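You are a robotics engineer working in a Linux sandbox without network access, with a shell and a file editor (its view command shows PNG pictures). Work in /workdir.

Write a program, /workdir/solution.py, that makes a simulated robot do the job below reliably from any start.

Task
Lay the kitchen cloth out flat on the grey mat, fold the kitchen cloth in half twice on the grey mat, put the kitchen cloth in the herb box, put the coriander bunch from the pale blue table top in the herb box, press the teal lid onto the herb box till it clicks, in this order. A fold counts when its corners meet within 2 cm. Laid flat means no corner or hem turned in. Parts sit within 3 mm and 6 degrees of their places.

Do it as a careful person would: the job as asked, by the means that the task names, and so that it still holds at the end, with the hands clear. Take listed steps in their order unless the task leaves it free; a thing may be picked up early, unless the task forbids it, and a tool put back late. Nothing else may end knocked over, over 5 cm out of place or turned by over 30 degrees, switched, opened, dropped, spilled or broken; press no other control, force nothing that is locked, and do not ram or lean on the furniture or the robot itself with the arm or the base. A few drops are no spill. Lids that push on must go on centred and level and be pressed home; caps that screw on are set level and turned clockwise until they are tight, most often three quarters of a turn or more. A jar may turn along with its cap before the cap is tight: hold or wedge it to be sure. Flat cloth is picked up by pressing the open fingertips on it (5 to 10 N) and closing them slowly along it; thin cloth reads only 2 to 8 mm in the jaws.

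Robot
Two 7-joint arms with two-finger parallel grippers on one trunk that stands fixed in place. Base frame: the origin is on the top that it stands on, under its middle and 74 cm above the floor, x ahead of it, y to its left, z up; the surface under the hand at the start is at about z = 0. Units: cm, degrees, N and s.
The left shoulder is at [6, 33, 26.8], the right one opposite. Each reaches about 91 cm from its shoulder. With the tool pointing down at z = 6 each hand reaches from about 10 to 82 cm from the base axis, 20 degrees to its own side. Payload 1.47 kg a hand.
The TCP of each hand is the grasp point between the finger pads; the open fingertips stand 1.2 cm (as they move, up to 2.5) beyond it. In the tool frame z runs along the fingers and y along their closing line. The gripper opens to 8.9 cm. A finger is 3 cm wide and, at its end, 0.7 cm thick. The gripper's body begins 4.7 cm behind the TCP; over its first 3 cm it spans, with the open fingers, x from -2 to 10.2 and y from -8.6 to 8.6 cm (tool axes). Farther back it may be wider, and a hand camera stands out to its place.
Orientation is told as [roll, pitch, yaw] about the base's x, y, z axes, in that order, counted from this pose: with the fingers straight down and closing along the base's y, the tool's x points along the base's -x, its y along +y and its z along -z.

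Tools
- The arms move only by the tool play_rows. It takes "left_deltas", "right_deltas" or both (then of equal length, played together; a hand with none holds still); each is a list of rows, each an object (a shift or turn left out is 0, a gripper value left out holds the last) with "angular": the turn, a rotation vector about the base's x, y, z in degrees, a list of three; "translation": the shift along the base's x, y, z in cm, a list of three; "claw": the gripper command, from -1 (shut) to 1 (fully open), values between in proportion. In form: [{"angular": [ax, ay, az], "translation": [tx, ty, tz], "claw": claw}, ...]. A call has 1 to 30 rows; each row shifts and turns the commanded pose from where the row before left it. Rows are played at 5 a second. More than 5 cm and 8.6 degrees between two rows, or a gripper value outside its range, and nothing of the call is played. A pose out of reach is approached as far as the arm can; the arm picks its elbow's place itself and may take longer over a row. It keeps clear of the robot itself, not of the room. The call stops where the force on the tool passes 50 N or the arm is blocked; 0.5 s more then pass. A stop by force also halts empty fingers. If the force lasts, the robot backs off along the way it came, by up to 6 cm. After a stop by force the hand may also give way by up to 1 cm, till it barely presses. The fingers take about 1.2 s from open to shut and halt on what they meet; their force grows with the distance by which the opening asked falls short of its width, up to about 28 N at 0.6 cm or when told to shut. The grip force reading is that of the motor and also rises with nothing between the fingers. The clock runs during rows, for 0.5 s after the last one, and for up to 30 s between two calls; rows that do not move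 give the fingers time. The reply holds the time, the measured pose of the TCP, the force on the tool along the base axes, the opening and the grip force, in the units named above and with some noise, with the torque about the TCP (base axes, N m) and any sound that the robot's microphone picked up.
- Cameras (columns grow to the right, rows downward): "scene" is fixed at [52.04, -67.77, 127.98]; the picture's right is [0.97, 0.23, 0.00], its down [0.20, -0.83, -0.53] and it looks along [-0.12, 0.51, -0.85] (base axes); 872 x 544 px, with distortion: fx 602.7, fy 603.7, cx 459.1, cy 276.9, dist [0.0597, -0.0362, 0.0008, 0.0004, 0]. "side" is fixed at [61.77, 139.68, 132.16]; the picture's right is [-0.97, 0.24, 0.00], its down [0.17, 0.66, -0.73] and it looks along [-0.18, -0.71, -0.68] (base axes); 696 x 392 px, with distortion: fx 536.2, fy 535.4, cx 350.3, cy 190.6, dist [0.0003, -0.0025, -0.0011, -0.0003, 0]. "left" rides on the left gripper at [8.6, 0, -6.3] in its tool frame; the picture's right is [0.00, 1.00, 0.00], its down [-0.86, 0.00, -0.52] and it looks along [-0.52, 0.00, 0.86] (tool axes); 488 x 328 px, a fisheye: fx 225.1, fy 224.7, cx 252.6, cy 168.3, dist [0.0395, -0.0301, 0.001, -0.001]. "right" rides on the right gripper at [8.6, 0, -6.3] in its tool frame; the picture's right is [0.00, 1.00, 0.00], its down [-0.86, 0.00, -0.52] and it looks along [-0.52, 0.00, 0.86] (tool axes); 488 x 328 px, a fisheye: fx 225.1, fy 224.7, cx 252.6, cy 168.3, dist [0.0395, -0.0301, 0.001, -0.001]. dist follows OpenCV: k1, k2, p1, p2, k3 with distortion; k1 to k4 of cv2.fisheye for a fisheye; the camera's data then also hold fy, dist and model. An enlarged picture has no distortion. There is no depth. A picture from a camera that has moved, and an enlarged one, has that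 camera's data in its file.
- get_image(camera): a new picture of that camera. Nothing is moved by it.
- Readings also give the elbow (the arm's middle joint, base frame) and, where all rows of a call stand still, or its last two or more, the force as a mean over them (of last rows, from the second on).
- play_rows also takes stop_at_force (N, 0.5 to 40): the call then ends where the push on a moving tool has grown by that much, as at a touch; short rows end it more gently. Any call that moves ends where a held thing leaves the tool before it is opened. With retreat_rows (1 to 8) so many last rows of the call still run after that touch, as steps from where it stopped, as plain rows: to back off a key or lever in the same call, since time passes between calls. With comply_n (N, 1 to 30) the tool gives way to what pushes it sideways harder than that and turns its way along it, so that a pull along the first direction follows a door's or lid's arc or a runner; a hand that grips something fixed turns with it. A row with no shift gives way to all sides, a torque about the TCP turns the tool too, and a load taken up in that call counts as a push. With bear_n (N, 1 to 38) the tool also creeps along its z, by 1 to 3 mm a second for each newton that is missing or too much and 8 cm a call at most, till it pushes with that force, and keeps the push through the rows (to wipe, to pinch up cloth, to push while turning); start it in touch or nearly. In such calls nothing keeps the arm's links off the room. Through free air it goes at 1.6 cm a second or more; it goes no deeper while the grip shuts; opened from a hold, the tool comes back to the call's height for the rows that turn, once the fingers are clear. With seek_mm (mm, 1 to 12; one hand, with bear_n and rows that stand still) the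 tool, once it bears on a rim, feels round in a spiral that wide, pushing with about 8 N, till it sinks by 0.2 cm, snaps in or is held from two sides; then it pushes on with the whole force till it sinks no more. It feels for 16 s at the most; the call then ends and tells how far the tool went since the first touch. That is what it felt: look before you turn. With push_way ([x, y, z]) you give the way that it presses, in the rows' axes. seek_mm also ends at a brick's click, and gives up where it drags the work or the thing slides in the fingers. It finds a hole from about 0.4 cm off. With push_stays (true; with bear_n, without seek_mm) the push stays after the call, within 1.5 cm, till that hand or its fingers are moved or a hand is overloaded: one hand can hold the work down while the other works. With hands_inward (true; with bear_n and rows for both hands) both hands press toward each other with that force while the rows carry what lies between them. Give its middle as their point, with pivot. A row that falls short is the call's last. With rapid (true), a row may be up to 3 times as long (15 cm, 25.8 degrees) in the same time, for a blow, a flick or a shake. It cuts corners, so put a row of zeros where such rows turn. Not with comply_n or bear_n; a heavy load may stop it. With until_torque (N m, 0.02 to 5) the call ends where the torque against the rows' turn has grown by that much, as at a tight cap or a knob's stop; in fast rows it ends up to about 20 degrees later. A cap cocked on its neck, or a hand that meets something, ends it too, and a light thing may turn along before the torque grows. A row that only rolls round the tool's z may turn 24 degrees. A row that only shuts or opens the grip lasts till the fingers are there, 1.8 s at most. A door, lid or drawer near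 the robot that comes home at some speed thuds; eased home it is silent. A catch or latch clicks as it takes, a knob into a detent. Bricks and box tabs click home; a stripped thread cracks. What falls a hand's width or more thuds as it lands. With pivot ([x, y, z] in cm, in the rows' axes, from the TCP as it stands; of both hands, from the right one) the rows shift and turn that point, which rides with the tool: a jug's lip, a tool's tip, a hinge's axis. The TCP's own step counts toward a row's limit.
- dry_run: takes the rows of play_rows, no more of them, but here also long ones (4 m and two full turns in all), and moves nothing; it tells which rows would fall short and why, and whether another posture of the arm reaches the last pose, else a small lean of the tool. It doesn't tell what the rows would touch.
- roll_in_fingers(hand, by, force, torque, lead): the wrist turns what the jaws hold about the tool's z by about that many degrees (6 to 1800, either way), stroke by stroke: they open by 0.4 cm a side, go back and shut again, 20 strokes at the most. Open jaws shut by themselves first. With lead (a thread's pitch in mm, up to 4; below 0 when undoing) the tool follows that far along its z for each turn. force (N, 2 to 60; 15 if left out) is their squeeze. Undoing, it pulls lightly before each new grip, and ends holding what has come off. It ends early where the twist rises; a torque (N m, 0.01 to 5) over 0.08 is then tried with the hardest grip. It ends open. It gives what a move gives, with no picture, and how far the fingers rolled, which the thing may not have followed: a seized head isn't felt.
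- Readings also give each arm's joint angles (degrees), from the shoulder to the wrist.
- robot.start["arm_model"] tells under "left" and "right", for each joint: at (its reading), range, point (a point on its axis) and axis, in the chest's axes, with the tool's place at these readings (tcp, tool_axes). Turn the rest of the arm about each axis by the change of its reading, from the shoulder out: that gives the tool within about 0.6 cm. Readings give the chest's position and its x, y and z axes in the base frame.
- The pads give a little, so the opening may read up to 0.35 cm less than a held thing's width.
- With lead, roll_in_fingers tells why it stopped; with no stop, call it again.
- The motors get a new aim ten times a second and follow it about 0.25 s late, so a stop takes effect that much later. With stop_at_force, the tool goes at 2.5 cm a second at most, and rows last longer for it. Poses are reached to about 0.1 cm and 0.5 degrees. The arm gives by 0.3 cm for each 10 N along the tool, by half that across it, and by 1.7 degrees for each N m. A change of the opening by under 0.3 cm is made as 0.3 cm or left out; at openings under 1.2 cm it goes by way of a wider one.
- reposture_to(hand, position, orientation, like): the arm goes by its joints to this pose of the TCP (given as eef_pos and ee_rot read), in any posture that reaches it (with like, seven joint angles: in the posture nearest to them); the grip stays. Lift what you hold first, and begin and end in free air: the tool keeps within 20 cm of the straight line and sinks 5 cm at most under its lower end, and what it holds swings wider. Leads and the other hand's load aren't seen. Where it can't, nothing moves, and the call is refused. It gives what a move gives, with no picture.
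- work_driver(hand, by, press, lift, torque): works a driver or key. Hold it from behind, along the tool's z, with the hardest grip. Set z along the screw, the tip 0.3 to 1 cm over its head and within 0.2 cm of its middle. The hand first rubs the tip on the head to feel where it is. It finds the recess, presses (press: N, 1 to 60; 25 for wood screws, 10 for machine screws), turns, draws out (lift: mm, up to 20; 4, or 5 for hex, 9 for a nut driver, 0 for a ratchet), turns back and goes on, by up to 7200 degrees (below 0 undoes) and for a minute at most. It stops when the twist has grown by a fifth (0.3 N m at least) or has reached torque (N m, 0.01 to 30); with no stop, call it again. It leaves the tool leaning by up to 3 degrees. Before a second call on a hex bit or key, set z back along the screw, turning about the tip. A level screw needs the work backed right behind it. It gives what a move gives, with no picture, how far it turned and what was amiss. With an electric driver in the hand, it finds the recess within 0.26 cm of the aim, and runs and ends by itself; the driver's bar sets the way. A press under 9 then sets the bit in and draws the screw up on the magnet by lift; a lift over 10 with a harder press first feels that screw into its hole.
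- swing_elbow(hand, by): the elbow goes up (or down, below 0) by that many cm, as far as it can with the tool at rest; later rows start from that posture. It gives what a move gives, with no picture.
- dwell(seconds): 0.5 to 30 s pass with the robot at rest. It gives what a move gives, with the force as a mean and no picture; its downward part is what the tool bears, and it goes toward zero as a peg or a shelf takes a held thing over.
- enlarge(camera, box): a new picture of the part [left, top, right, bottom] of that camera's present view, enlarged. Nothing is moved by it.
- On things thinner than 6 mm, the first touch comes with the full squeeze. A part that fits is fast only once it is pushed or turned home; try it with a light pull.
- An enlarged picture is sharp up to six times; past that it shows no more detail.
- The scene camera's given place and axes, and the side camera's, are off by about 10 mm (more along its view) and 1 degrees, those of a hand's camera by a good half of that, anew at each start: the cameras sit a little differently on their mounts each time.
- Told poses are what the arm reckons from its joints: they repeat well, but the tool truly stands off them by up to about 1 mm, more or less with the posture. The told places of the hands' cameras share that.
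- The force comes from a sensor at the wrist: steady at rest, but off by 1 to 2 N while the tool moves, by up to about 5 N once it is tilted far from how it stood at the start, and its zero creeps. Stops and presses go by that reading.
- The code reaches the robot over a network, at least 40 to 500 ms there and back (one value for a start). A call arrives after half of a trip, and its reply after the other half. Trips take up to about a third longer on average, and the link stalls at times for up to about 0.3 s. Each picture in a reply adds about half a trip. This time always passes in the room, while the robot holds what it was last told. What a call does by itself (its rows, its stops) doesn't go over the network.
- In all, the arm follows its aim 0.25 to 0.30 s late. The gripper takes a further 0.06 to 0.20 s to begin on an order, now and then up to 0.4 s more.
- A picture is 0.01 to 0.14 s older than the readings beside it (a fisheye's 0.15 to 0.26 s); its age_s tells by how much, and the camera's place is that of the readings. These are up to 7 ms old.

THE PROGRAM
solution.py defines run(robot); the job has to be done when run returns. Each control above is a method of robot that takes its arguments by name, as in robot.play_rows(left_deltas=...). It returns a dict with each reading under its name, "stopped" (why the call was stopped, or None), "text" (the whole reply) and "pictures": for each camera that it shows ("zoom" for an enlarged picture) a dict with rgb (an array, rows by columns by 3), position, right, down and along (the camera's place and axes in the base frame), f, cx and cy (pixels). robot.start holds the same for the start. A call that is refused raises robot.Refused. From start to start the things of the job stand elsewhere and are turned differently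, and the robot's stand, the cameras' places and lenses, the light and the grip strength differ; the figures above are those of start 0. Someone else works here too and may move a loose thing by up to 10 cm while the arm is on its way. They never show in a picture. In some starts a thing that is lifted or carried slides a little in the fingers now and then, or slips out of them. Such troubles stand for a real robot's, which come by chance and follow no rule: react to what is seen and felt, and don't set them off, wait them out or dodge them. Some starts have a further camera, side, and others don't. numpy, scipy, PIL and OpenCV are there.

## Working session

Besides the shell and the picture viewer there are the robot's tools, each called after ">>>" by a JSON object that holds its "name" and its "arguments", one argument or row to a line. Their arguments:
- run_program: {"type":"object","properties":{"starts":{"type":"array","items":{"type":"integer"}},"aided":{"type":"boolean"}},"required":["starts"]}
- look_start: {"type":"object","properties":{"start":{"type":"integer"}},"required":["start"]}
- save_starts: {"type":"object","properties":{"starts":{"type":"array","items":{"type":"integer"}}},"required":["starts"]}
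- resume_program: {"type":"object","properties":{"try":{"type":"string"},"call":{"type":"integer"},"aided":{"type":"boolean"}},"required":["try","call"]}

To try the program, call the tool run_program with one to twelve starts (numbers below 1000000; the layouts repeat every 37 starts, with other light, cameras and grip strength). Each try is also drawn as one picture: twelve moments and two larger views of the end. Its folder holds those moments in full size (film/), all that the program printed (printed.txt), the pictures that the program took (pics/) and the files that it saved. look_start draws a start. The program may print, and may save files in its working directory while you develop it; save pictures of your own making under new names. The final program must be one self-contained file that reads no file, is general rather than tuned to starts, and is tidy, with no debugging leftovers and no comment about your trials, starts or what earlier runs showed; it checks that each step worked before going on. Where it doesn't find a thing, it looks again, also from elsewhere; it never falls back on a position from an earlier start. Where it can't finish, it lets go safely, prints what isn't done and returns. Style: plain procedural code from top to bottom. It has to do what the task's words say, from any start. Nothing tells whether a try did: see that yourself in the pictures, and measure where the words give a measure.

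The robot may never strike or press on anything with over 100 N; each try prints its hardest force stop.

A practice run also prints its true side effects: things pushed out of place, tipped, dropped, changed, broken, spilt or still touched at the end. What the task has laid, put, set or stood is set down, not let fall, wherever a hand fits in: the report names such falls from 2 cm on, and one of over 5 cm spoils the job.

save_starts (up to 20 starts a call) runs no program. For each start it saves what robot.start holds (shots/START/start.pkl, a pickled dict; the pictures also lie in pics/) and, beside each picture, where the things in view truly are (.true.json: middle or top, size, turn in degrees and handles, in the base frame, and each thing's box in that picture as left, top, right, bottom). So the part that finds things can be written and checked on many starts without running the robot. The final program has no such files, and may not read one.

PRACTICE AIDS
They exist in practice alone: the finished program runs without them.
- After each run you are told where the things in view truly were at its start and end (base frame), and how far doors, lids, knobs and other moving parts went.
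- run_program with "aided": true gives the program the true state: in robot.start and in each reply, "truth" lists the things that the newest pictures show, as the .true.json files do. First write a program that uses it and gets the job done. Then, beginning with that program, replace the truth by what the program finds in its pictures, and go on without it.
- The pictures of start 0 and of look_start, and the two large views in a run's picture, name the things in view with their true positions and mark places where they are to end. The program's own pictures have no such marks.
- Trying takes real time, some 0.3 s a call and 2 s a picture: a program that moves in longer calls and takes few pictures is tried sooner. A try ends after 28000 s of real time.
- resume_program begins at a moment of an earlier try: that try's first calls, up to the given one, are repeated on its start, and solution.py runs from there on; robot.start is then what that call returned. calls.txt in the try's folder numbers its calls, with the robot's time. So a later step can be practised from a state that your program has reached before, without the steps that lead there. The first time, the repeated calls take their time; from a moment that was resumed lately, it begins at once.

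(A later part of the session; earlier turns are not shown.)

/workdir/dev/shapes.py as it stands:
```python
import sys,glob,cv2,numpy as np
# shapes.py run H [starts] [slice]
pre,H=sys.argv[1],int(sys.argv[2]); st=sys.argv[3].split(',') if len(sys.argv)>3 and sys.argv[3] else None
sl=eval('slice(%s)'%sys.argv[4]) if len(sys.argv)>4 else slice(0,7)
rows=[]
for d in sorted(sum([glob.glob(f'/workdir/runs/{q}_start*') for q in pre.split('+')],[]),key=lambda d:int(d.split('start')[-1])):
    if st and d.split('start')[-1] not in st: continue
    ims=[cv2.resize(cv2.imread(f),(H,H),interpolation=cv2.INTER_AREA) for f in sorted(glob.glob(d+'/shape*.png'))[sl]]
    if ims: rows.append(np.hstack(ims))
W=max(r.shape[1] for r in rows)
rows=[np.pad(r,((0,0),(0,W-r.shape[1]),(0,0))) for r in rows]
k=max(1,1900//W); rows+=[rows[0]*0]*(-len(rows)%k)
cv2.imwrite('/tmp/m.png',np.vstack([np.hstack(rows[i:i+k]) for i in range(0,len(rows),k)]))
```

>>> {"name": "run_program", "arguments": {
  "starts": [0,1,2,3,5,6,7,8,15,16,19,28],
  "aided": true
}}

```text
start 0: the program ran to its end; ended at 307 s after 135 calls; force stops 0; side effects: none; picture: runs/125_start0/film.png
truly, at the start (base frame, cm): kitchen cloth middle [22.4, 43.4, 2.2], its own corners [[18.7, 34.4, 0.1], [26.0, 35.6, 0.1], [20.3, 49.4, 0.1], [11.0, 45.9, 0.1]], 24% lying open; grey mat top [36.4, 8.0, 0.3], turned -90.0 degrees; herb box top [46.2, -27.1, 0.4], turned -82.0 degrees; coriander bunch middle [10.9, -16.0, 1.7], turned -116.0 degrees; herb box middle [46.2, -27.1, 3.5], turned -82.0 degrees; herb box lid middle [55.4, 43.7, 1.8], turned 127.0 degrees; rack post middle [40.4, -45.0, 10.1], turned -90.0 degrees; rack post middle [34.4, -45.0, 10.1], turned -90.0 degrees; rack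 post middle [28.4, -45.0, 10.1], turned -90.0 degrees
truly, at the end (base frame, cm): kitchen cloth middle [45.9, -27.6, 1.5], its own corners [[40.1, -35.6, 1.0], [40.3, -35.6, 0.8], [40.7, -34.8, 0.5], [40.9, -33.3, 0.5]], 21% lying open; grey mat top [36.4, 8.0, 0.3], turned -90.0 degrees; herb box top [46.2, -27.1, 0.4], turned -82.0 degrees; coriander bunch middle [10.9, -16.0, 1.7], turned -116.0 degrees; herb box middle [46.2, -27.1, 3.5], turned -82.0 degrees; herb box lid middle [55.4, 43.7, 1.8], turned 127.0 degrees; rack post middle [40.4, -45.0, 10.1], turned -90.0 degrees; rack post middle [34.4, -45.0, 10.1], turned -90.0 degrees; rack post middle [28.4, -45.0, 10.1], turned -90.0 degrees; rack post middle [22.4, -45.0, 10.1], turned -90.0 degrees; post holder middle [31.4, -45.0, 1.8], turned -90.0 degrees; yellow basket middle [33.4, -59.5, 3.1], turned 0.0 degrees
[0.24] p 0.84 t0 e2 r29/0.15 t2 e1 l37/0.21 apexl u0.97 y7 layl-1 c0.2 p 0.29 gap29.0 [0.81] laylr+1 c0.0 p 0.29 0.29 gap21.2 [0.97] pull0 40.1/42.1 g0.8 [1.0] FLAT@99 [40.9, 41.9] [41.3, 41.1] p 0.55 0.25 [0.51] STRIP@110 [[0.2, -0.3, 0.1], [0.0, -0.3, 0.2]] [32.9, 12.9] p 0.65 [0.25] Q@121 spread 1.6 1.6 [[0.3, -0.0, 0.3], [0.0, -0.2, 0.1], [0.3, -0.4, -0.1], [-0.8, 0.7, -0.4]] [15.6, 12.8] 3.5 p 3.12 BOX spread 2.5 2.4 [[-0.4, -0.8, 0.3], [-0.2, -0.8, 0.1], [0.2, 0.0, -0.2], [0.4, 1.5, -0.2]] 4.5 [0.0, 0.0] t 306.6 calls 135

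start 1: the program ran to its end; ended at 445 s after 190 calls; force stops 0; side effects: hb cloth is still touched; picture: runs/125_start1/film.png
truly, at the start (base frame, cm): kitchen cloth middle [21.1, 43.7, 1.9], its own corners [[19.0, 33.5, 0.1], [29.5, 37.1, 1.5], [22.2, 51.3, 1.1], [11.4, 42.3, 0.1]], 25% lying open; grey mat top [36.4, 8.0, 0.3], turned -90.0 degrees; herb box top [51.4, -23.4, 0.4], turned -171.0 degrees; coriander bunch middle [26.7, -31.9, 1.7], turned 135.0 degrees; herb box middle [51.4, -23.4, 3.5], turned -171.0 degrees; herb box lid middle [54.1, 41.0, 1.8], turned 87.0 degrees
truly, at the end (base frame, cm): kitchen cloth middle [34.0, 9.9, 34.4], its own corners [[34.3, 3.4, 16.7], [26.6, 11.1, 27.4], [35.5, 14.8, 45.4], [35.5, 13.6, 28.2]], 9% lying open; grey mat top [36.4, 8.0, 0.3], turned -90.0 degrees; herb box top [51.4, -23.4, 0.4], turned -171.0 degrees; coriander bunch middle [26.7, -31.9, 1.7], turned 135.0 degrees; herb box middle [51.4, -23.4, 3.5], turned -171.0 degrees; herb box lid middle [54.1, 41.0, 1.8], turned 87.0 degrees; rack post middle [40.4, -45.0, 10.1], turned -90.0 degrees; rack post middle [34.4, -45.0, 10.1], turned -90.0 degrees; rack post middle [28.4, -45.0, 10.1], turned -90.0 degrees; rack post middle [22.4, -45.0, 10.1], turned -90.0 degrees; post holder middle [31.4, -45.0, 1.8], turned -90.0 degrees
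[0.25] p 0.86 t0 e6 r28/0.16 t2 e4 l32/0.23 t0 e1 r30/0.23 t2 e1 l33/0.20 apexl u0.92 y-7 t2 e2 l34/0.20 apexr none t0 e4 r33/0.23 t2 e2 l37/0.20 apexr none t0 e1 r37/0.16 t2 e3 l33/0.20 apexr none CAP t 445.0 calls 190

start 2: the program ran to its end; ended at 422 s after 190 calls; force stops 0; side effects: hb cloth is still touched; picture: runs/125_start2/film.png
truly, at the start (base frame, cm): kitchen cloth middle [22.8, 50.1, 2.0], its own corners [[19.9, 41.9, 0.1], [29.1, 44.3, 0.1], [22.7, 57.7, 2.6], [11.8, 46.4, 0.1]], 27% lying open; grey mat top [36.4, 18.0, 0.3], turned -90.0 degrees; herb box top [40.3, -17.1, 0.4], turned -103.0 degrees; coriander bunch middle [16.9, -13.6, 1.7], turned 44.0 degrees; herb box middle [40.3, -17.1, 3.5], turned -103.0 degrees; herb box lid middle [54.2, 47.3, 1.8], turned 146.0 degrees
truly, at the end (base frame, cm): kitchen cloth middle [45.3, 19.9, 1.7], its own corners [[49.3, -1.3, 3.4], [32.9, 16.0, 1.4], [49.3, 40.2, 6.5], [34.2, 25.7, 0.4]], 50% lying open; grey mat top [36.4, 18.0, 0.3], turned -90.0 degrees; herb box top [40.3, -17.1, 0.4], turned -103.0 degrees; coriander bunch middle [16.9, -13.6, 1.7], turned 44.0 degrees; herb box middle [40.3, -17.1, 3.5], turned -103.0 degrees; herb box lid middle [54.2, 47.3, 1.8], turned 146.0 degrees; rack post middle [40.4, -35.0, 10.1], turned -90.0 degrees; rack post middle [34.4, -35.0, 10.1], turned -90.0 degrees; post holder middle [31.4, -35.0, 1.8], turned -90.0 degrees; rack post middle [28.4, -35.0, 10.1], turned -90.0 degrees; rack post middle [22.4, -35.0, 10.1], turned -90.0 degrees
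[0.27] p 0.72 t0 e2 r30/0.16 t2 e1 l36/0.00 t2 e2 l36/0.03 TROUBLE(stopped in row 11 (left hand): the held thing left the tool;) [0.25] p 0.67 t0 e3 r26/0.19 t2 e1 l31/0.13 t0 e1 r37/0.24 apexl none t2 e1 l34/0.19 t0 e1 r30/0.24 notip t2 e2 l37/0.16 CAP t 422.4 calls 190

start 3: the program ran to its end; ended at 333 s after 130 calls; force stops 0; side effects: hb cloth is still touched; picture: runs/125_start3/film.png
truly, at the start (base frame, cm): kitchen cloth middle [32.7, 44.7, 2.1], its own corners [[30.0, 35.9, 0.7], [38.6, 39.2, 0.1], [35.3, 54.7, 0.4], [21.9, 41.5, 0.1]], 27% lying open; grey mat top [36.4, 8.0, 0.3], turned -90.0 degrees; herb box top [46.5, -26.5, 0.4], turned -89.0 degrees; coriander bunch middle [18.8, -23.2, 1.7], turned 83.0 degrees; herb box middle [46.5, -26.5, 3.5], turned -89.0 degrees; herb box lid middle [56.0, 41.4, 1.8], turned -89.0 degrees
truly, at the end (base frame, cm): kitchen cloth middle [42.0, 16.8, 1.4], its own corners [[39.3, 7.8, 0.5], [38.3, 8.5, 1.2], [40.7, 8.2, 0.5], [40.3, 7.8, 0.6]], 20% lying open; grey mat top [36.4, 8.0, 0.3], turned -90.0 degrees; herb box top [46.5, -26.5, 0.4], turned -89.0 degrees; coriander bunch middle [18.8, -23.2, 1.7], turned 83.0 degrees; herb box middle [46.5, -26.5, 3.5], turned -89.0 degrees; herb box lid middle [56.0, 41.4, 1.8], turned -89.0 degrees
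[0.27] p 0.29 t0 e2 r36/0.17 t2 e1 l36/0.29 apexl u0.96 y-4 t2 e1 l35/0.23 apexr u0.94 y-3 layr-1 c0.3 p 0.29 gap27.6 [0.91] pull1 39.8/39.1 g1.0 [0.99] FLAT@101 [40.9, 41.6] [40.8, 41.5] p 0.23 0.23 [0.52] STRIP@112 [[0.0, 0.0, -0.8], [0.0, 0.1, -0.2]] [32.7, 13.0] p 0.96 [0.26] Q@123 spread 2.5 2.4 [[-0.3, -0.3, -0.3], [-1.3, 0.4, 0.5], [1.1, 0.1, -0.2], [0.7, -0.3, -0.1]] [15.9, 13.5] 2.7 EXC Trouble('the cloth is not in the fingers') t 332.4 calls 130

start 5: the program ran to its end; ended at 483 s after 192 calls; force stops 0; side effects: none; picture: runs/125_start5/film.png
truly, at the start (base frame, cm): kitchen cloth middle [21.6, 44.0, 1.8], its own corners [[18.4, 34.1, 0.3], [28.0, 36.6, 0.1], [23.1, 52.3, 0.2], [15.6, 43.4, 0.3]], 26% lying open; grey mat top [36.4, 8.0, 0.3], turned -90.0 degrees; herb box top [50.5, -28.6, 0.4], turned -165.0 degrees; coriander bunch middle [24.8, -31.5, 1.7], turned -65.0 degrees; herb box middle [50.5, -28.6, 3.5], turned -165.0 degrees; herb box lid middle [60.4, 42.6, 1.8], turned 97.0 degrees; rack post middle [40.4, -45.0, 10.1], turned -90.0 degrees; rack post middle [34.4, -45.0, 10.1], turned -90.0 degrees; rack post middle [28.4, -45.0, 10.1], turned -90.0 degrees
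truly, at the end (base frame, cm): kitchen cloth middle [52.0, -28.3, 1.6], its own corners [[58.9, -31.1, 0.5], [59.6, -33.0, 2.7], [58.4, -32.4, 0.5], [58.1, -32.3, 0.7]], 22% lying open; grey mat top [36.4, 8.0, 0.3], turned -90.0 degrees; herb box top [50.5, -28.6, 0.4], turned -165.0 degrees; coriander bunch middle [24.8, -31.5, 1.7], turned -65.0 degrees; herb box middle [50.5, -28.6, 3.5], turned -165.0 degrees; herb box lid middle [60.4, 42.6, 1.8], turned 97.0 degrees; rack post middle [40.4, -45.0, 10.1], turned -90.0 degrees; rack post middle [34.4, -45.0, 10.1], turned -90.0 degrees; rack post middle [28.4, -45.0, 10.1], turned -90.0 degrees; rack post middle [22.4, -45.0, 10.1], turned -90.0 degrees; post holder middle [31.4, -45.0, 1.8], turned -90.0 degrees; yellow basket middle [33.4, -59.5, 3.1], turned 0.0 degrees
[0.26] p 0.3 t0 e1 r28/0.18 t2 e2 l36/0.18 apexl u0.75 y-6 t2 e2 l35/0.22 apexr u0.98 y5 t0 e1 r36/0.22 apexl u0.97 y-4 t2 e2 l34/0.22 apexr u0.97 y-5 layr-1 c0.3 p 0.7 gap27.1 [0.88] laylr+1 c0.0 p 0.33 0.37 gap21.5 [0.94] pull1 41.8/39.5 g0.3 [0.98] FLAT@156 [41.5, 40.9] [41.3, 40.7] p 0.22 0.55 [0.51] STRIP@167 [[0.2, -0.6, -0.4], [0.0, -0.5, -0.8]] [32.7, 12.9] p 0.44 [0.26] Q@178 spread 1.2 1.1 [[0.5, -0.5, 0.0], [-0.2, 0.2, 0.4], [-0.4, 0.2, -0.3], [0.0, 0.0, -0.2]] [16.7, 13.0] 2.8 p 2.07 BOX spread 3.0 2.0 [[0.1, 1.1, -0.6], [0.9, -0.8, 1.6], [-0.4, -0.2, -0.6], [-0.6, -0.1, -0.4]] 3.6 [0.0, 0.0] t 482.4 calls 192

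start 6: the program ran to its end; ended at 392 s after 190 calls; force stops 0; side effects: none; picture: runs/125_start6/film.png
truly, at the start (base frame, cm): kitchen cloth middle [22.2, 53.1, 2.0], its own corners [[15.8, 45.2, 0.4], [24.5, 43.8, 0.1], [25.4, 60.9, 0.1], [12.0, 54.1, 0.1]], 25% lying open; grey mat top [36.4, 18.0, 0.3], turned -90.0 degrees; herb box top [50.8, -15.8, 0.4], turned 44.0 degrees; coriander bunch middle [16.1, -19.7, 1.7], turned 36.0 degrees; herb box middle [50.8, -15.8, 3.5], turned 44.0 degrees; herb box lid middle [52.7, 57.0, 1.8], turned 134.0 degrees; rack post middle [40.4, -35.0, 10.1], turned -90.0 degrees; rack post middle [34.4, -35.0, 10.1], turned -90.0 degrees
truly, at the end (base frame, cm): kitchen cloth middle [39.9, 17.8, 0.5], its own corners [[52.4, 1.7, 0.4], [28.3, 2.9, 0.4], [27.8, 33.8, 0.4], [52.5, 34.1, 0.6]], 99% lying open; grey mat top [36.4, 18.0, 0.3], turned -90.0 degrees; herb box top [50.8, -15.8, 0.4], turned 44.0 degrees; coriander bunch middle [16.1, -19.7, 1.7], turned 36.0 degrees; herb box middle [50.8, -15.8, 3.5], turned 44.0 degrees; herb box lid middle [52.7, 57.0, 1.8], turned 134.0 degrees; rack post middle [34.4, -35.0, 10.1], turned -90.0 degrees; rack post middle [40.4, -35.0, 10.1], turned -90.0 degrees; rack post middle [28.4, -35.0, 10.1], turned -90.0 degrees; rack post middle [22.4, -35.0, 10.1], turned -90.0 degrees; post holder middle [31.4, -35.0, 1.8], turned -90.0 degrees; yellow basket middle [33.4, -49.5, 3.1], turned 0.0 degrees
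[0.25] p 0.41 t0 e1 r28/0.20 t3 e7 l32/0.27 t0 e1 r28/0.24 notip t2 e4 l34/0.24 apexl u0.98 y-8 t2 e1 l35/0.15 apexr u0.97 y-9 layr-1 c0.5 p 0.36 gap30.0 [0.8] laylr+1 c0.0 p 0.27 0.36 gap21.4 [0.97] pull1 41.0/40.7 g1.2 [0.99] pull0 40.9/41.6 g1.2 [0.98] laylr+1 c0.0 p 0.32 0.36 gap21.0 [0.98] pull1 41.5/40.5 g1.3 [0.99] pull0 40.6/41.9 g1.3 CAP t 391.9 calls 190

start 7: the program ran to its end; ended at 468 s after 190 calls; force stops 0; side effects: hb cloth is still touched; picture: runs/125_start7/film.png
truly, at the start (base frame, cm): kitchen cloth middle [26.0, 52.9, 2.0], its own corners [[21.8, 42.9, 0.1], [29.6, 44.0, 0.1], [29.2, 59.6, 0.3], [19.7, 53.5, 0.1]], 25% lying open; grey mat top [36.4, 18.0, 0.3], turned -90.0 degrees; herb box top [50.6, -16.9, 0.4], turned -103.0 degrees; coriander bunch middle [11.2, -21.9, 1.7], turned -9.0 degrees; herb box middle [50.6, -16.9, 3.5], turned -103.0 degrees; herb box lid middle [52.7, 49.7, 1.8], turned -168.0 degrees; rack post middle [40.4, -35.0, 10.1], turned -90.0 degrees; rack post middle [34.4, -35.0, 10.1], turned -90.0 degrees; rack post middle [28.4, -35.0, 10.1], turned -90.0 degrees
truly, at the end (base frame, cm): kitchen cloth middle [35.5, 19.7, 38.4], its own corners [[35.1, 24.7, 46.2], [31.1, 22.6, 38.8], [37.8, 20.5, 20.5], [31.6, 14.1, 27.4]], 10% lying open; grey mat top [36.4, 18.0, 0.3], turned -90.0 degrees; herb box top [50.6, -16.9, 0.4], turned -103.0 degrees; coriander bunch middle [11.2, -21.9, 1.7], turned -9.0 degrees; herb box middle [50.6, -16.9, 3.5], turned -103.0 degrees; herb box lid middle [52.7, 49.7, 1.8], turned -168.0 degrees; rack post middle [40.4, -35.0, 10.1], turned -90.0 degrees; rack post middle [34.4, -35.0, 10.1], turned -90.0 degrees; rack post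 middle [28.4, -35.0, 10.1], turned -90.0 degrees; rack post middle [22.4, -35.0, 10.1], turned -90.0 degrees; post holder middle [31.4, -35.0, 1.8], turned -90.0 degrees
[0.25] p 0.81 t1 e3 r31/0.11 t2 e9 l24/0.27 t2 e0 r29/0.00 t2 e0 r29/0.24 t3 e6 l26/0.00 t0 e5 l32/0.19 t2 e1 r32/0.16 TROUBLE(the cloth does not come to hang from one corner) [0.24] p 0.84 notip t3 e6 r14/0.24 TROUBLE(stopped in row 5 (right hand): the held thing left the tool;) [0.18] p 0.76 CAP t 467.6 calls 190

start 8: the program ran to its end; ended at 344 s after 164 calls; force stops 0; side effects: none; picture: runs/125_start8/film.png
truly, at the start (base frame, cm): kitchen cloth middle [28.0, 45.6, 1.9], its own corners [[26.4, 40.6, 0.1], [34.1, 40.6, 0.1], [27.7, 52.4, 3.6], [17.2, 41.7, 0.1]], 26% lying open; grey mat top [36.4, 8.0, 0.3], turned -90.0 degrees; herb box top [50.4, -26.4, 0.4], turned 110.0 degrees; coriander bunch middle [25.1, -22.7, 1.7], turned -147.0 degrees; herb box middle [50.4, -26.4, 3.5], turned 110.0 degrees; herb box lid middle [53.6, 39.4, 1.8], turned 136.0 degrees
truly, at the end (base frame, cm): kitchen cloth middle [50.1, -26.6, 1.4], its own corners [[47.5, -35.7, 0.6], [47.9, -34.9, 1.8], [45.7, -33.8, 0.5], [46.5, -34.9, 0.5]], 21% lying open; grey mat top [36.4, 8.0, 0.3], turned -90.0 degrees; herb box top [50.4, -26.4, 0.4], turned 110.0 degrees; coriander bunch middle [25.1, -22.7, 1.7], turned -147.0 degrees; herb box middle [50.4, -26.4, 3.5], turned 110.0 degrees; herb box lid middle [53.6, 39.4, 1.8], turned 136.0 degrees; rack post middle [40.4, -45.0, 10.1], turned -90.0 degrees; rack post middle [34.4, -45.0, 10.1], turned -90.0 degrees; rack post middle [28.4, -45.0, 10.1], turned -90.0 degrees; rack post middle [22.4, -45.0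, 10.1], turned -90.0 degrees; post holder middle [31.4, -45.0, 1.8], turned -90.0 degrees; yellow basket middle [33.4, -59.5, 3.1], turned 0.0 degrees
[0.26] p 0.4 t0 e1 r25/0.20 notip t2 e2 l37/0.32 apexl u0.95 y-4 t2 e0 l38/0.16 apexr u0.95 y-5 layr-1 c0.2 p 0.48 gap28.4 [0.83] laylr+1 c0.0 p 0.28 1.24 gap23.4 [0.97] pull1 41.6/40.5 g0.3 [0.98] FLAT@128 [41.4, 41.0] [41.4, 40.5] p 0.24 0.24 [0.52] STRIP@139 [[-0.2, -0.8, -0.9], [0.1, -0.3, -0.1]] [32.7, 12.8] p 0.48 [0.25] Q@150 spread 1.7 1.3 [[0.6, -0.7, -0.2], [0.0, 0.4, 0.9], [-0.4, 0.1, -0.5], [-0.3, 0.1, -0.3]] [15.8, 12.9] 2.8 p 2.32 BOX spread 2.8 2.6 [[0.6, -0.9, -0.2], [1.0, -0.1, 1.0], [-1.2, 1.0, -0.4], [-0.4, -0.1, -0.4]] 4.0 [0.0, 0.0] t 344.3 calls 164

start 15: the program ran to its end; ended at 420 s after 190 calls; force stops 0; side effects: hb cloth is still touched; picture: runs/125_start15/film.png
truly, at the start (base frame, cm): kitchen cloth middle [26.5, 73.0, 2.0], its own corners [[24.8, 63.5, 0.1], [32.1, 67.5, 0.1], [25.7, 79.1, 2.8], [14.5, 72.5, 0.1]], 27% lying open; grey mat top [36.4, 38.0, 0.3], turned -90.0 degrees; herb box top [47.8, 2.5, 0.4], turned 92.0 degrees; coriander bunch middle [18.7, 14.0, 1.7], turned 65.0 degrees; herb box middle [47.8, 2.5, 3.5], turned 92.0 degrees; herb box lid middle [56.7, 67.4, 1.8], turned 150.0 degrees; rack post middle [40.4, -15.0, 10.1], turned -90.0 degrees; rack post middle [34.4, -15.0, 10.1], turned -90.0 degrees; rack post middle [28.4, -15.0, 10.1], turned -90.0 degrees; rack post middle [22.4, -15.0, 10.1], turned -90.0 degrees; post holder middle [31.4, -15.0, 1.8], turned -90.0 degrees; yellow basket middle [33.4, -29.5, 3.1], turned 0.0 degrees
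truly, at the end (base frame, cm): kitchen cloth middle [33.8, 35.9, 0.7], its own corners [[41.4, 16.6, 0.2], [21.8, 26.1, 0.8], [27.9, 54.7, 3.1], [48.5, 48.4, 0.4]], 82% lying open; grey mat top [36.4, 38.0, 0.3], turned -90.0 degrees; herb box top [47.8, 2.5, 0.4], turned 92.0 degrees; coriander bunch middle [18.7, 14.0, 1.7], turned 65.0 degrees; herb box middle [47.8, 2.5, 3.5], turned 92.0 degrees; herb box lid middle [56.7, 67.4, 1.8], turned 150.0 degrees; post holder middle [31.4, -15.0, 1.8], turned -90.0 degrees; rack post middle [28.4, -15.0, 10.1], turned -90.0 degrees; rack post middle [22.4, -15.0, 10.1], turned -90.0 degrees; rack post middle [34.4, -15.0, 10.1], turned -90.0 degrees; rack post middle [40.4, -15.0, 10.1], turned -90.0 degrees
[0.27] p 0.72 t0 e1 r26/0.20 t2 e7 l28/0.36 notip t0 e1 r29/0.23 t2 e1 l33/0.29 apexl none t2 e1 l32/0.23 t0 e1 r36/0.23 apexl u0.97 y-4 t3 e2 l26/0.00 t2 e2 l36/0.23 apexr u0.97 y-3 layr-1 c1.4 p 0.52 gap29.7 CAP t 420.4 calls 190

start 16: the program ran to its end; ended at 430 s after 190 calls; force stops 0; side effects: hb cloth is still touched; picture: runs/125_start16/film.png
truly, at the start (base frame, cm): kitchen cloth middle [23.9, 46.5, 2.0], its own corners [[23.9, 36.9, 0.3], [31.3, 41.9, 0.1], [23.3, 55.9, 0.1], [15.0, 42.9, 0.1]], 25% lying open; grey mat top [31.4, 13.0, 0.3], turned -90.0 degrees; herb box top [39.2, -21.9, 0.4], turned -77.0 degrees; coriander bunch middle [13.1, -15.1, 1.7], turned 88.0 degrees; herb box middle [39.2, -21.9, 3.5], turned -77.0 degrees; herb box lid middle [53.2, 44.6, 1.8], turned 29.0 degrees; rack post middle [35.4, -40.0, 10.1], turned -90.0 degrees; rack post middle [29.4, -40.0, 10.1], turned -90.0 degrees
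truly, at the end (base frame, cm): kitchen cloth middle [35.2, 12.3, 0.5], its own corners [[48.4, -2.5, 0.4], [26.0, -0.9, 0.4], [22.0, 28.3, 1.2], [47.3, 28.7, 0.3]], 96% lying open; grey mat top [31.4, 13.0, 0.3], turned -90.0 degrees; herb box top [39.2, -21.9, 0.4], turned -77.0 degrees; coriander bunch middle [13.1, -15.1, 1.7], turned 88.0 degrees; herb box middle [39.2, -21.9, 3.5], turned -77.0 degrees; herb box lid middle [53.2, 44.6, 1.8], turned 29.0 degrees; rack post middle [35.4, -40.0, 10.1], turned -90.0 degrees; rack post middle [29.4, -40.0, 10.1], turned -90.0 degrees; post holder middle [26.4, -40.0, 1.8], turned -90.0 degrees
[0.25] p 0.97 t0 e1 r29/0.00 t0 e0 r30/0.24 t2 e1 l36/0.20 apexl u0.95 y-5 t2 e1 l36/0.20 apexr u0.96 y-6 layr-1 c0.8 p 0.32 gap29.8 [0.89] laylr+1 c0.0 p 0.48 0.71 gap20.3 [0.95] pull1 41.1/40.0 g2.2 [0.98] laylr+1 c0.0 p 0.43 0.97 gap21.6 [0.95] pull1 41.3/40.5 g2.1 [0.97] laylr+1 c0.0 p 0.41 0.41 gap22.0 [0.95] pull1 40.8/40.8 g2.0 [0.96] laylr+1 c0.0 p 0.32 0.28 gap21.5 CAP t 429.7 calls 190

start 19: the program ran to its end; ended at 415 s after 198 calls; force stops 0; side effects: none; picture: runs/125_start19/film.png
truly, at the start (base frame, cm): kitchen cloth middle [29.2, 33.0, 2.1], its own corners [[23.4, 24.8, 0.1], [32.8, 23.0, 0.1], [30.0, 40.4, 0.1], [19.6, 43.3, 1.2]], 30% lying open; grey mat top [36.4, -2.0, 0.3], turned -90.0 degrees; herb box top [43.3, -36.5, 0.4], turned -83.0 degrees; coriander bunch middle [16.4, -20.6, 1.7], turned 89.0 degrees; herb box middle [43.3, -36.5, 3.5], turned -83.0 degrees; herb box lid middle [54.3, 32.2, 1.8], turned -179.0 degrees; rack post middle [40.4, -55.0, 10.1], turned -90.0 degrees; rack post middle [34.4, -55.0, 10.1], turned -90.0 degrees; rack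 post middle [28.4, -55.0, 10.1], turned -90.0 degrees; rack post middle [22.4, -55.0, 10.1], turned -90.0 degrees
truly, at the end (base frame, cm): kitchen cloth middle [43.0, -36.8, 1.5], its own corners [[37.8, -43.0, 0.5], [38.4, -43.5, 0.7], [38.6, -46.2, 0.5], [37.7, -44.9, 0.5]], 23% lying open; grey mat top [36.4, -2.0, 0.3], turned -90.0 degrees; herb box top [43.3, -36.5, 0.4], turned -83.0 degrees; coriander bunch middle [16.4, -20.6, 1.7], turned 89.0 degrees; herb box middle [43.3, -36.5, 3.5], turned -83.0 degrees; herb box lid middle [54.3, 32.2, 1.8], turned -179.0 degrees; rack post middle [34.4, -55.0, 10.1], turned -90.0 degrees; rack post middle [40.4, -55.0, 10.1], turned -90.0 degrees; rack post middle [28.4, -55.0, 10.1], turned -90.0 degrees; rack post middle [22.4, -55.0, 10.1], turned -90.0 degrees; post holder middle [31.4, -55.0, 1.8], turned -90.0 degrees; yellow basket middle [33.4, -69.5, 3.1], turned 0.0 degrees
[0.3] p 0.87 t3 e8 r27/0.25 t1 e2 l30/0.19 t3 e3 r33/0.19 apexl u0.98 y8 layl-1 c0.1 p 0.28 gap28.3 [0.75] laylr+1 c0.1 p 0.31 0.93 gap22.8 [0.98] laylr+1 c0.0 p 0.31 1.05 gap22.5 [1.0] pull1 41.2/41.5 g1.3 [1.0] pull0 41.2/41.9 g1.1 [1.0] laylr+1 c0.0 p 0.28 0.96 gap23.1 [0.99] pull1 41.7/41.2 g1.1 [1.0] FLAT@162 [41.6, 41.7] [41.5, 40.6] p 0.25 0.25 [0.52] STRIP@173 [[0.0, 0.7, 0.2], [-0.1, 0.3, 0.1]] [33.0, 13.1] p 0.47 [0.26] Q@184 spread 1.4 1.4 [[-0.3, 0.3, -0.1], [0.3, 0.4, 0.0], [0.5, -0.8, 0.1], [-0.6, 0.0, 0.0]] [16.6, 13.2] 3.5 p 1.52 BOX spread 3.3 3.3 [[-0.3, 1.4, -0.1], [0.3, 0.9, 0.1], [0.5, -1.8, -0.1], [-0.4, -0.5, -0.1]] 4.1 [0.0, 0.0] t 414.4 calls 198

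start 28: the program ran to its end; ended at 428 s after 190 calls; force stops 0; side effects: none; picture: runs/125_start28/film.png
truly, at the start (base frame, cm): kitchen cloth middle [28.6, 59.3, 1.9], its own corners [[24.2, 50.6, 1.0], [31.8, 51.8, 0.1], [31.6, 67.6, 0.3], [18.4, 69.5, 1.4]], 25% lying open; grey mat top [36.4, 28.0, 0.3], turned -90.0 degrees; herb box top [46.8, -7.1, 0.4], turned -160.0 degrees; coriander bunch middle [25.7, -8.5, 1.7], turned 117.0 degrees; herb box middle [46.8, -7.1, 3.5], turned -160.0 degrees; herb box lid middle [56.0, 64.6, 1.8], turned 32.0 degrees; rack post middle [40.4, -25.0, 10.1], turned -90.0 degrees; rack post middle [34.4, -25.0, 10.1], turned -90.0 degrees; rack post middle [28.4, -25.0, 10.1], turned -90.0 degrees; rack post middle [22.4, -25.0, 10.1], turned -90.0 degrees
truly, at the end (base frame, cm): kitchen cloth middle [40.0, 28.7, 0.5], its own corners [[52.2, 44.7, 0.5], [28.5, 43.5, 0.4], [27.6, 12.8, 0.4], [52.9, 12.4, 1.2]], 98% lying open; grey mat top [36.4, 28.0, 0.3], turned -90.0 degrees; herb box top [46.8, -7.1, 0.4], turned -160.0 degrees; coriander bunch middle [25.7, -8.5, 1.7], turned 117.0 degrees; herb box middle [46.8, -7.1, 3.5], turned -160.0 degrees; herb box lid middle [56.0, 64.6, 1.8], turned 32.0 degrees; rack post middle [34.4, -25.0, 10.1], turned -90.0 degrees; rack post middle [40.4, -25.0, 10.1], turned -90.0 degrees; rack post middle [28.4, -25.0, 10.1], turned -90.0 degrees; rack post middle [22.4, -25.0, 10.1], turned -90.0 degrees; post holder middle [31.4, -25.0, 1.8], turned -90.0 degrees; yellow basket middle [33.4, -39.5, 3.1], turned 0.0 degrees
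[0.25] p 0.68 t2 e0 r25/0.20 t0 e1 l38/0.20 apexl u0.97 y7 layl-1 c0.4 p 1.88 gap28.5 [0.42] p 0.32 t2 e3 r37/0.16 t0 e5 l34/0.32 apexl u0.97 y12 layl-1 c0.4 p 0.64 gap30.9 [0.76] laylr+1 c0.0 p 0.32 0.28 gap21.9 [0.98] pull0 41.1/41.4 g1.4 [0.95] pull1 42.0/39.1 g1.4 [0.99] laylr+1 c0.0 p 0.32 0.32 gap21.3 [0.99] pull0 41.3/41.1 g1.4 [0.98] pull1 41.8/40.1 g1.2 CAP t 427.1 calls 190
```

```bash
cd /workdir; python dev/shapes.py 125 270 6,16,19,28 -8,-1; grep -h SEEN runs/125_start6/log.txt runs/125_start19/log.txt runs/125_start28/log.txt | cut -c1-220
```

```text
SEEN 1 area 199 [14.2, 14.2] gaps [3.1, 0.8, 0.7, 0.3] diag [19.0, 21.1] [21.6, 54.2] 48.7 (0.25, 6.9, [[15.8, 45.2, 0.4], [24.5, 43.8, 0.1], [25.4, 60.9, 0.1], [12.0, 54.1, 0.1]])
SEEN 2 area 667 [32.4, 20.5] gaps [0.1, 0.8, 0.7, 0.4] diag [37.8, 38.8] [36.1, 16.2] 83.5 (0.8, 3.3, [[45.4, -0.7, 0.5], [23.1, 1.4, 0.5], [29.5, 33.0, 0.4], [46.5, 31.7, 0.4]])
SEEN 3 area 809 [32.4, 24.9] gaps [0.9, 1.2, 0.3, 0.3] diag [41.0, 40.7] [40.0, 18.0] 90.3 (0.97, 1.9, [[52.0, 1.5, 0.5], [29.7, 3.4, 0.4], [27.9, 34.2, 0.4], [52.8, 34.2, 0.7]])
SEEN 4 area 827 [32.6, 25.2] gaps [0.6, 1.2, 0.4, 0.4] diag [40.9, 41.6] [40.1, 17.8] 89.2 (0.99, 1.5, [[52.2, 1.5, 0.4], [29.1, 3.1, 0.4], [28.1, 34.1, 0.4], [53.0, 34.1, 0.7]])
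SEEN 5 area 819 [32.5, 25.0] gaps [0.6, 1.1, 0.4, 0.1] diag [41.5, 40.5] [39.9, 18.2] 90.3 (0.98, 1.1, [[52.7, 1.7, 0.4], [28.8, 3.9, 0.4], [27.7, 34.5, 0.4], [52.5, 34.3, 0.7]])
SEEN 6 area 818 [32.4, 25.1] gaps [0.9, 1.3, 0.4, 0.3] diag [41.5, 40.5] [39.7, 18.1] 90.8 (0.98, 1.3, [[52.7, 1.9, 0.6], [29.3, 3.6, 0.4], [27.9, 34.4, 0.4], [52.5, 34.2, 0.5]])
SEEN 7 area 829 [32.6, 25.3] gaps [0.5, 1.3, 0.3, 0.3] diag [40.6, 41.9] [39.9, 17.7] 89.3 (0.99, 1.3, [[52.4, 1.7, 0.4], [28.3, 2.9, 0.4], [27.8, 33.8, 0.4], [52.5, 34.1, 0.6]])
SEEN 1 area 240 [19.9, 12.1] gaps [0.4, 1.0, 1.4, 1.1] diag [27.0, 18.9] [28.4, 32.9] 101.9 (0.3, 5.9, [[23.4, 24.8, 0.1], [32.8, 23.0, 0.1], [30.0, 40.4, 0.1], [19.6, 43.3, 1.2]])
SEEN 2 area 645 [32.3, 19.9] gaps [0.4, 1.2, 0.4, 0.8] diag [38.1, 37.7] [36.7, -2.9] 81.7 (0.75, 4.0, [[30.0, 13.4, 0.4], [48.6, 11.5, 1.1], [43.0, -20.4, 0.4], [31.8, -17.2, 0.4]])
SEEN 3 area 819 [32.5, 25.3] gaps [0.6, 3.4, 0.1, 0.2] diag [41.1, 41.3] [39.9, -1.9] 90.0 (0.98, 2.5, [[27.3, 13.9, 0.4], [52.0, 14.2, 1.5], [52.3, -18.3, 0.5], [32.3, -14.1, 0.4]])
SEEN 4 area 834 [32.6, 25.4] gaps [0.6, 1.3, 0.1, 0.3] diag [41.2, 41.5] [39.8, -2.0] 89.5 (1.0, 1.5, [[27.5, 14.0, 0.4], [52.1, 14.0, 1.5], [52.4, -18.4, 0.6], [28.3, -16.4, 0.4]])
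SEEN 5 area 842 [32.8, 25.5] gaps [0.5, 1.1, 0.0, 0.3] diag [41.2, 41.9] [39.8, -2.1] 89.2 (1.0, 1.5, [[27.5, 14.0, 0.4], [52.1, 13.9, 1.5], [52.4, -18.4, 0.6], [27.9, -17.0, 0.4]])
SEEN 6 area 849 [32.8, 25.7] gaps [0.2, 1.0, 0.0, 0.1] diag [41.6, 41.7] [39.7, -2.1] 89.7 (1.0, 1.5, [[26.9, 14.4, 0.4], [52.1, 13.9, 1.5], [52.6, -18.4, 0.6], [27.9, -17.0, 0.4]])
SEEN 7 area 838 [32.7, 25.5] gaps [0.3, 1.1, 0.0, 0.2] diag [41.7, 41.2] [39.8, -2.2] 88.4 (0.99, 1.6, [[27.6, 14.7, 0.4], [52.4, 13.3, 1.4], [52.2, -18.7, 0.6], [27.2, -16.7, 0.4]])
SEEN 8 area 850 [32.8, 25.7] gaps [0.3, 0.5, 0.0, 0.2] diag [41.6, 41.7] [39.8, -2.3] 87.7 (1.0, 1.5, [[27.6, 14.6, 0.4], [52.6, 13.1, 1.5], [52.2, -18.8, 0.7], [26.4, -17.9, 0.4]])
SEEN 9 area 438 [33.0, 13.1] gaps [0.4, 0.5, 0.2, 0.3] diag [35.6, 35.4] [40.2, -2.0] 89.7 (0.52, 1.3, [[33.9, 14.6, 0.6], [33.9, 13.9, 0.4], [33.9, -18.3, 0.4], [33.8, -18.0, 0.5]])
SEEN 10 area 221 [16.6, 13.2] gaps [0.5, 0.9, 0.3, 1.0] diag [21.7, 20.8] [41.4, 8.1] 112.3 (0.26, 3.5, [[38.4, -0.8, 0.4], [39.0, -0.7, 0.5], [39.2, -1.9, 0.6], [38.1, -1.1, 0.5]])
SEEN 1 area 205 [12.2, 17.8] gaps [1.1, 0.9, 0.1, 0.3] diag [16.7, 25.6] [28.2, 59.5] 171.7 (0.25, 5.7, [[24.2, 50.6, 1.0], [31.8, 51.8, 0.1], [31.6, 67.6, 0.3], [18.4, 69.5, 1.4]])
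SEEN 2 area 336 [38.1, 28.5] gaps [22.8, 0.2, 2.2, 0.2] diag [64.8, 18.2] [35.1, 41.7] 61.3 (0.42, 2.3, [[43.3, 50.1, 0.3], [27.1, 43.5, 0.4], [26.6, 12.1, 1.6], [39.0, 31.9, 1.1]])
SEEN 3 area 640 [32.4, 19.2] gaps [0.1, 0.3, 0.2, 0.5] diag [36.8, 38.6] [36.0, 30.1] 86.1 (0.76, 2.7, [[46.1, 46.3, 0.4], [24.7, 44.6, 0.4], [29.7, 14.1, 0.4], [44.8, 13.6, 0.6]])
SEEN 4 area 829 [32.6, 25.3] gaps [1.4, 0.5, 0.2, 0.2] diag [41.1, 41.4] [40.0, 27.9] 89.7 (0.98, 1.3, [[52.7, 44.3, 0.5], [29.3, 42.3, 0.4], [27.4, 11.7, 0.4], [52.9, 11.6, 0.8]])
SEEN 5 area 798 [32.2, 24.7] gaps [1.4, 0.3, 0.3, 0.2] diag [42.0, 39.1] [39.1, 29.2] 92.3 (0.95, 1.2, [[51.2, 44.9, 0.5], [27.6, 44.1, 0.4], [27.5, 13.4, 0.4], [52.2, 13.0, 0.7]])
SEEN 6 area 827 [32.5, 25.3] gaps [1.2, 0.4, 0.2, 0.0] diag [41.3, 41.0] [39.1, 29.1] 90.6 (0.99, 1.1, [[51.6, 45.5, 0.5], [27.7, 43.7, 0.4], [26.6, 12.8, 0.4], [52.2, 13.0, 0.7]])
SEEN 7 area 827 [32.5, 25.2] gaps [1.4, 0.4, 0.1, 0.1] diag [41.3, 41.1] [40.0, 28.2] 90.3 (0.99, 1.2, [[52.8, 44.3, 0.5], [28.9, 42.8, 0.4], [27.8, 11.9, 0.4], [53.0, 12.1, 1.1]])
SEEN 8 area 817 [32.5, 25.0] gaps [1.2, 0.2, 0.1, 0.2] diag [41.8, 40.1] [40.0, 28.7] 91.1 (0.98, 1.2, [[52.2, 44.7, 0.5], [28.5, 43.5, 0.4], [27.6, 12.8, 0.4], [52.9, 12.4, 1.2]])
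```

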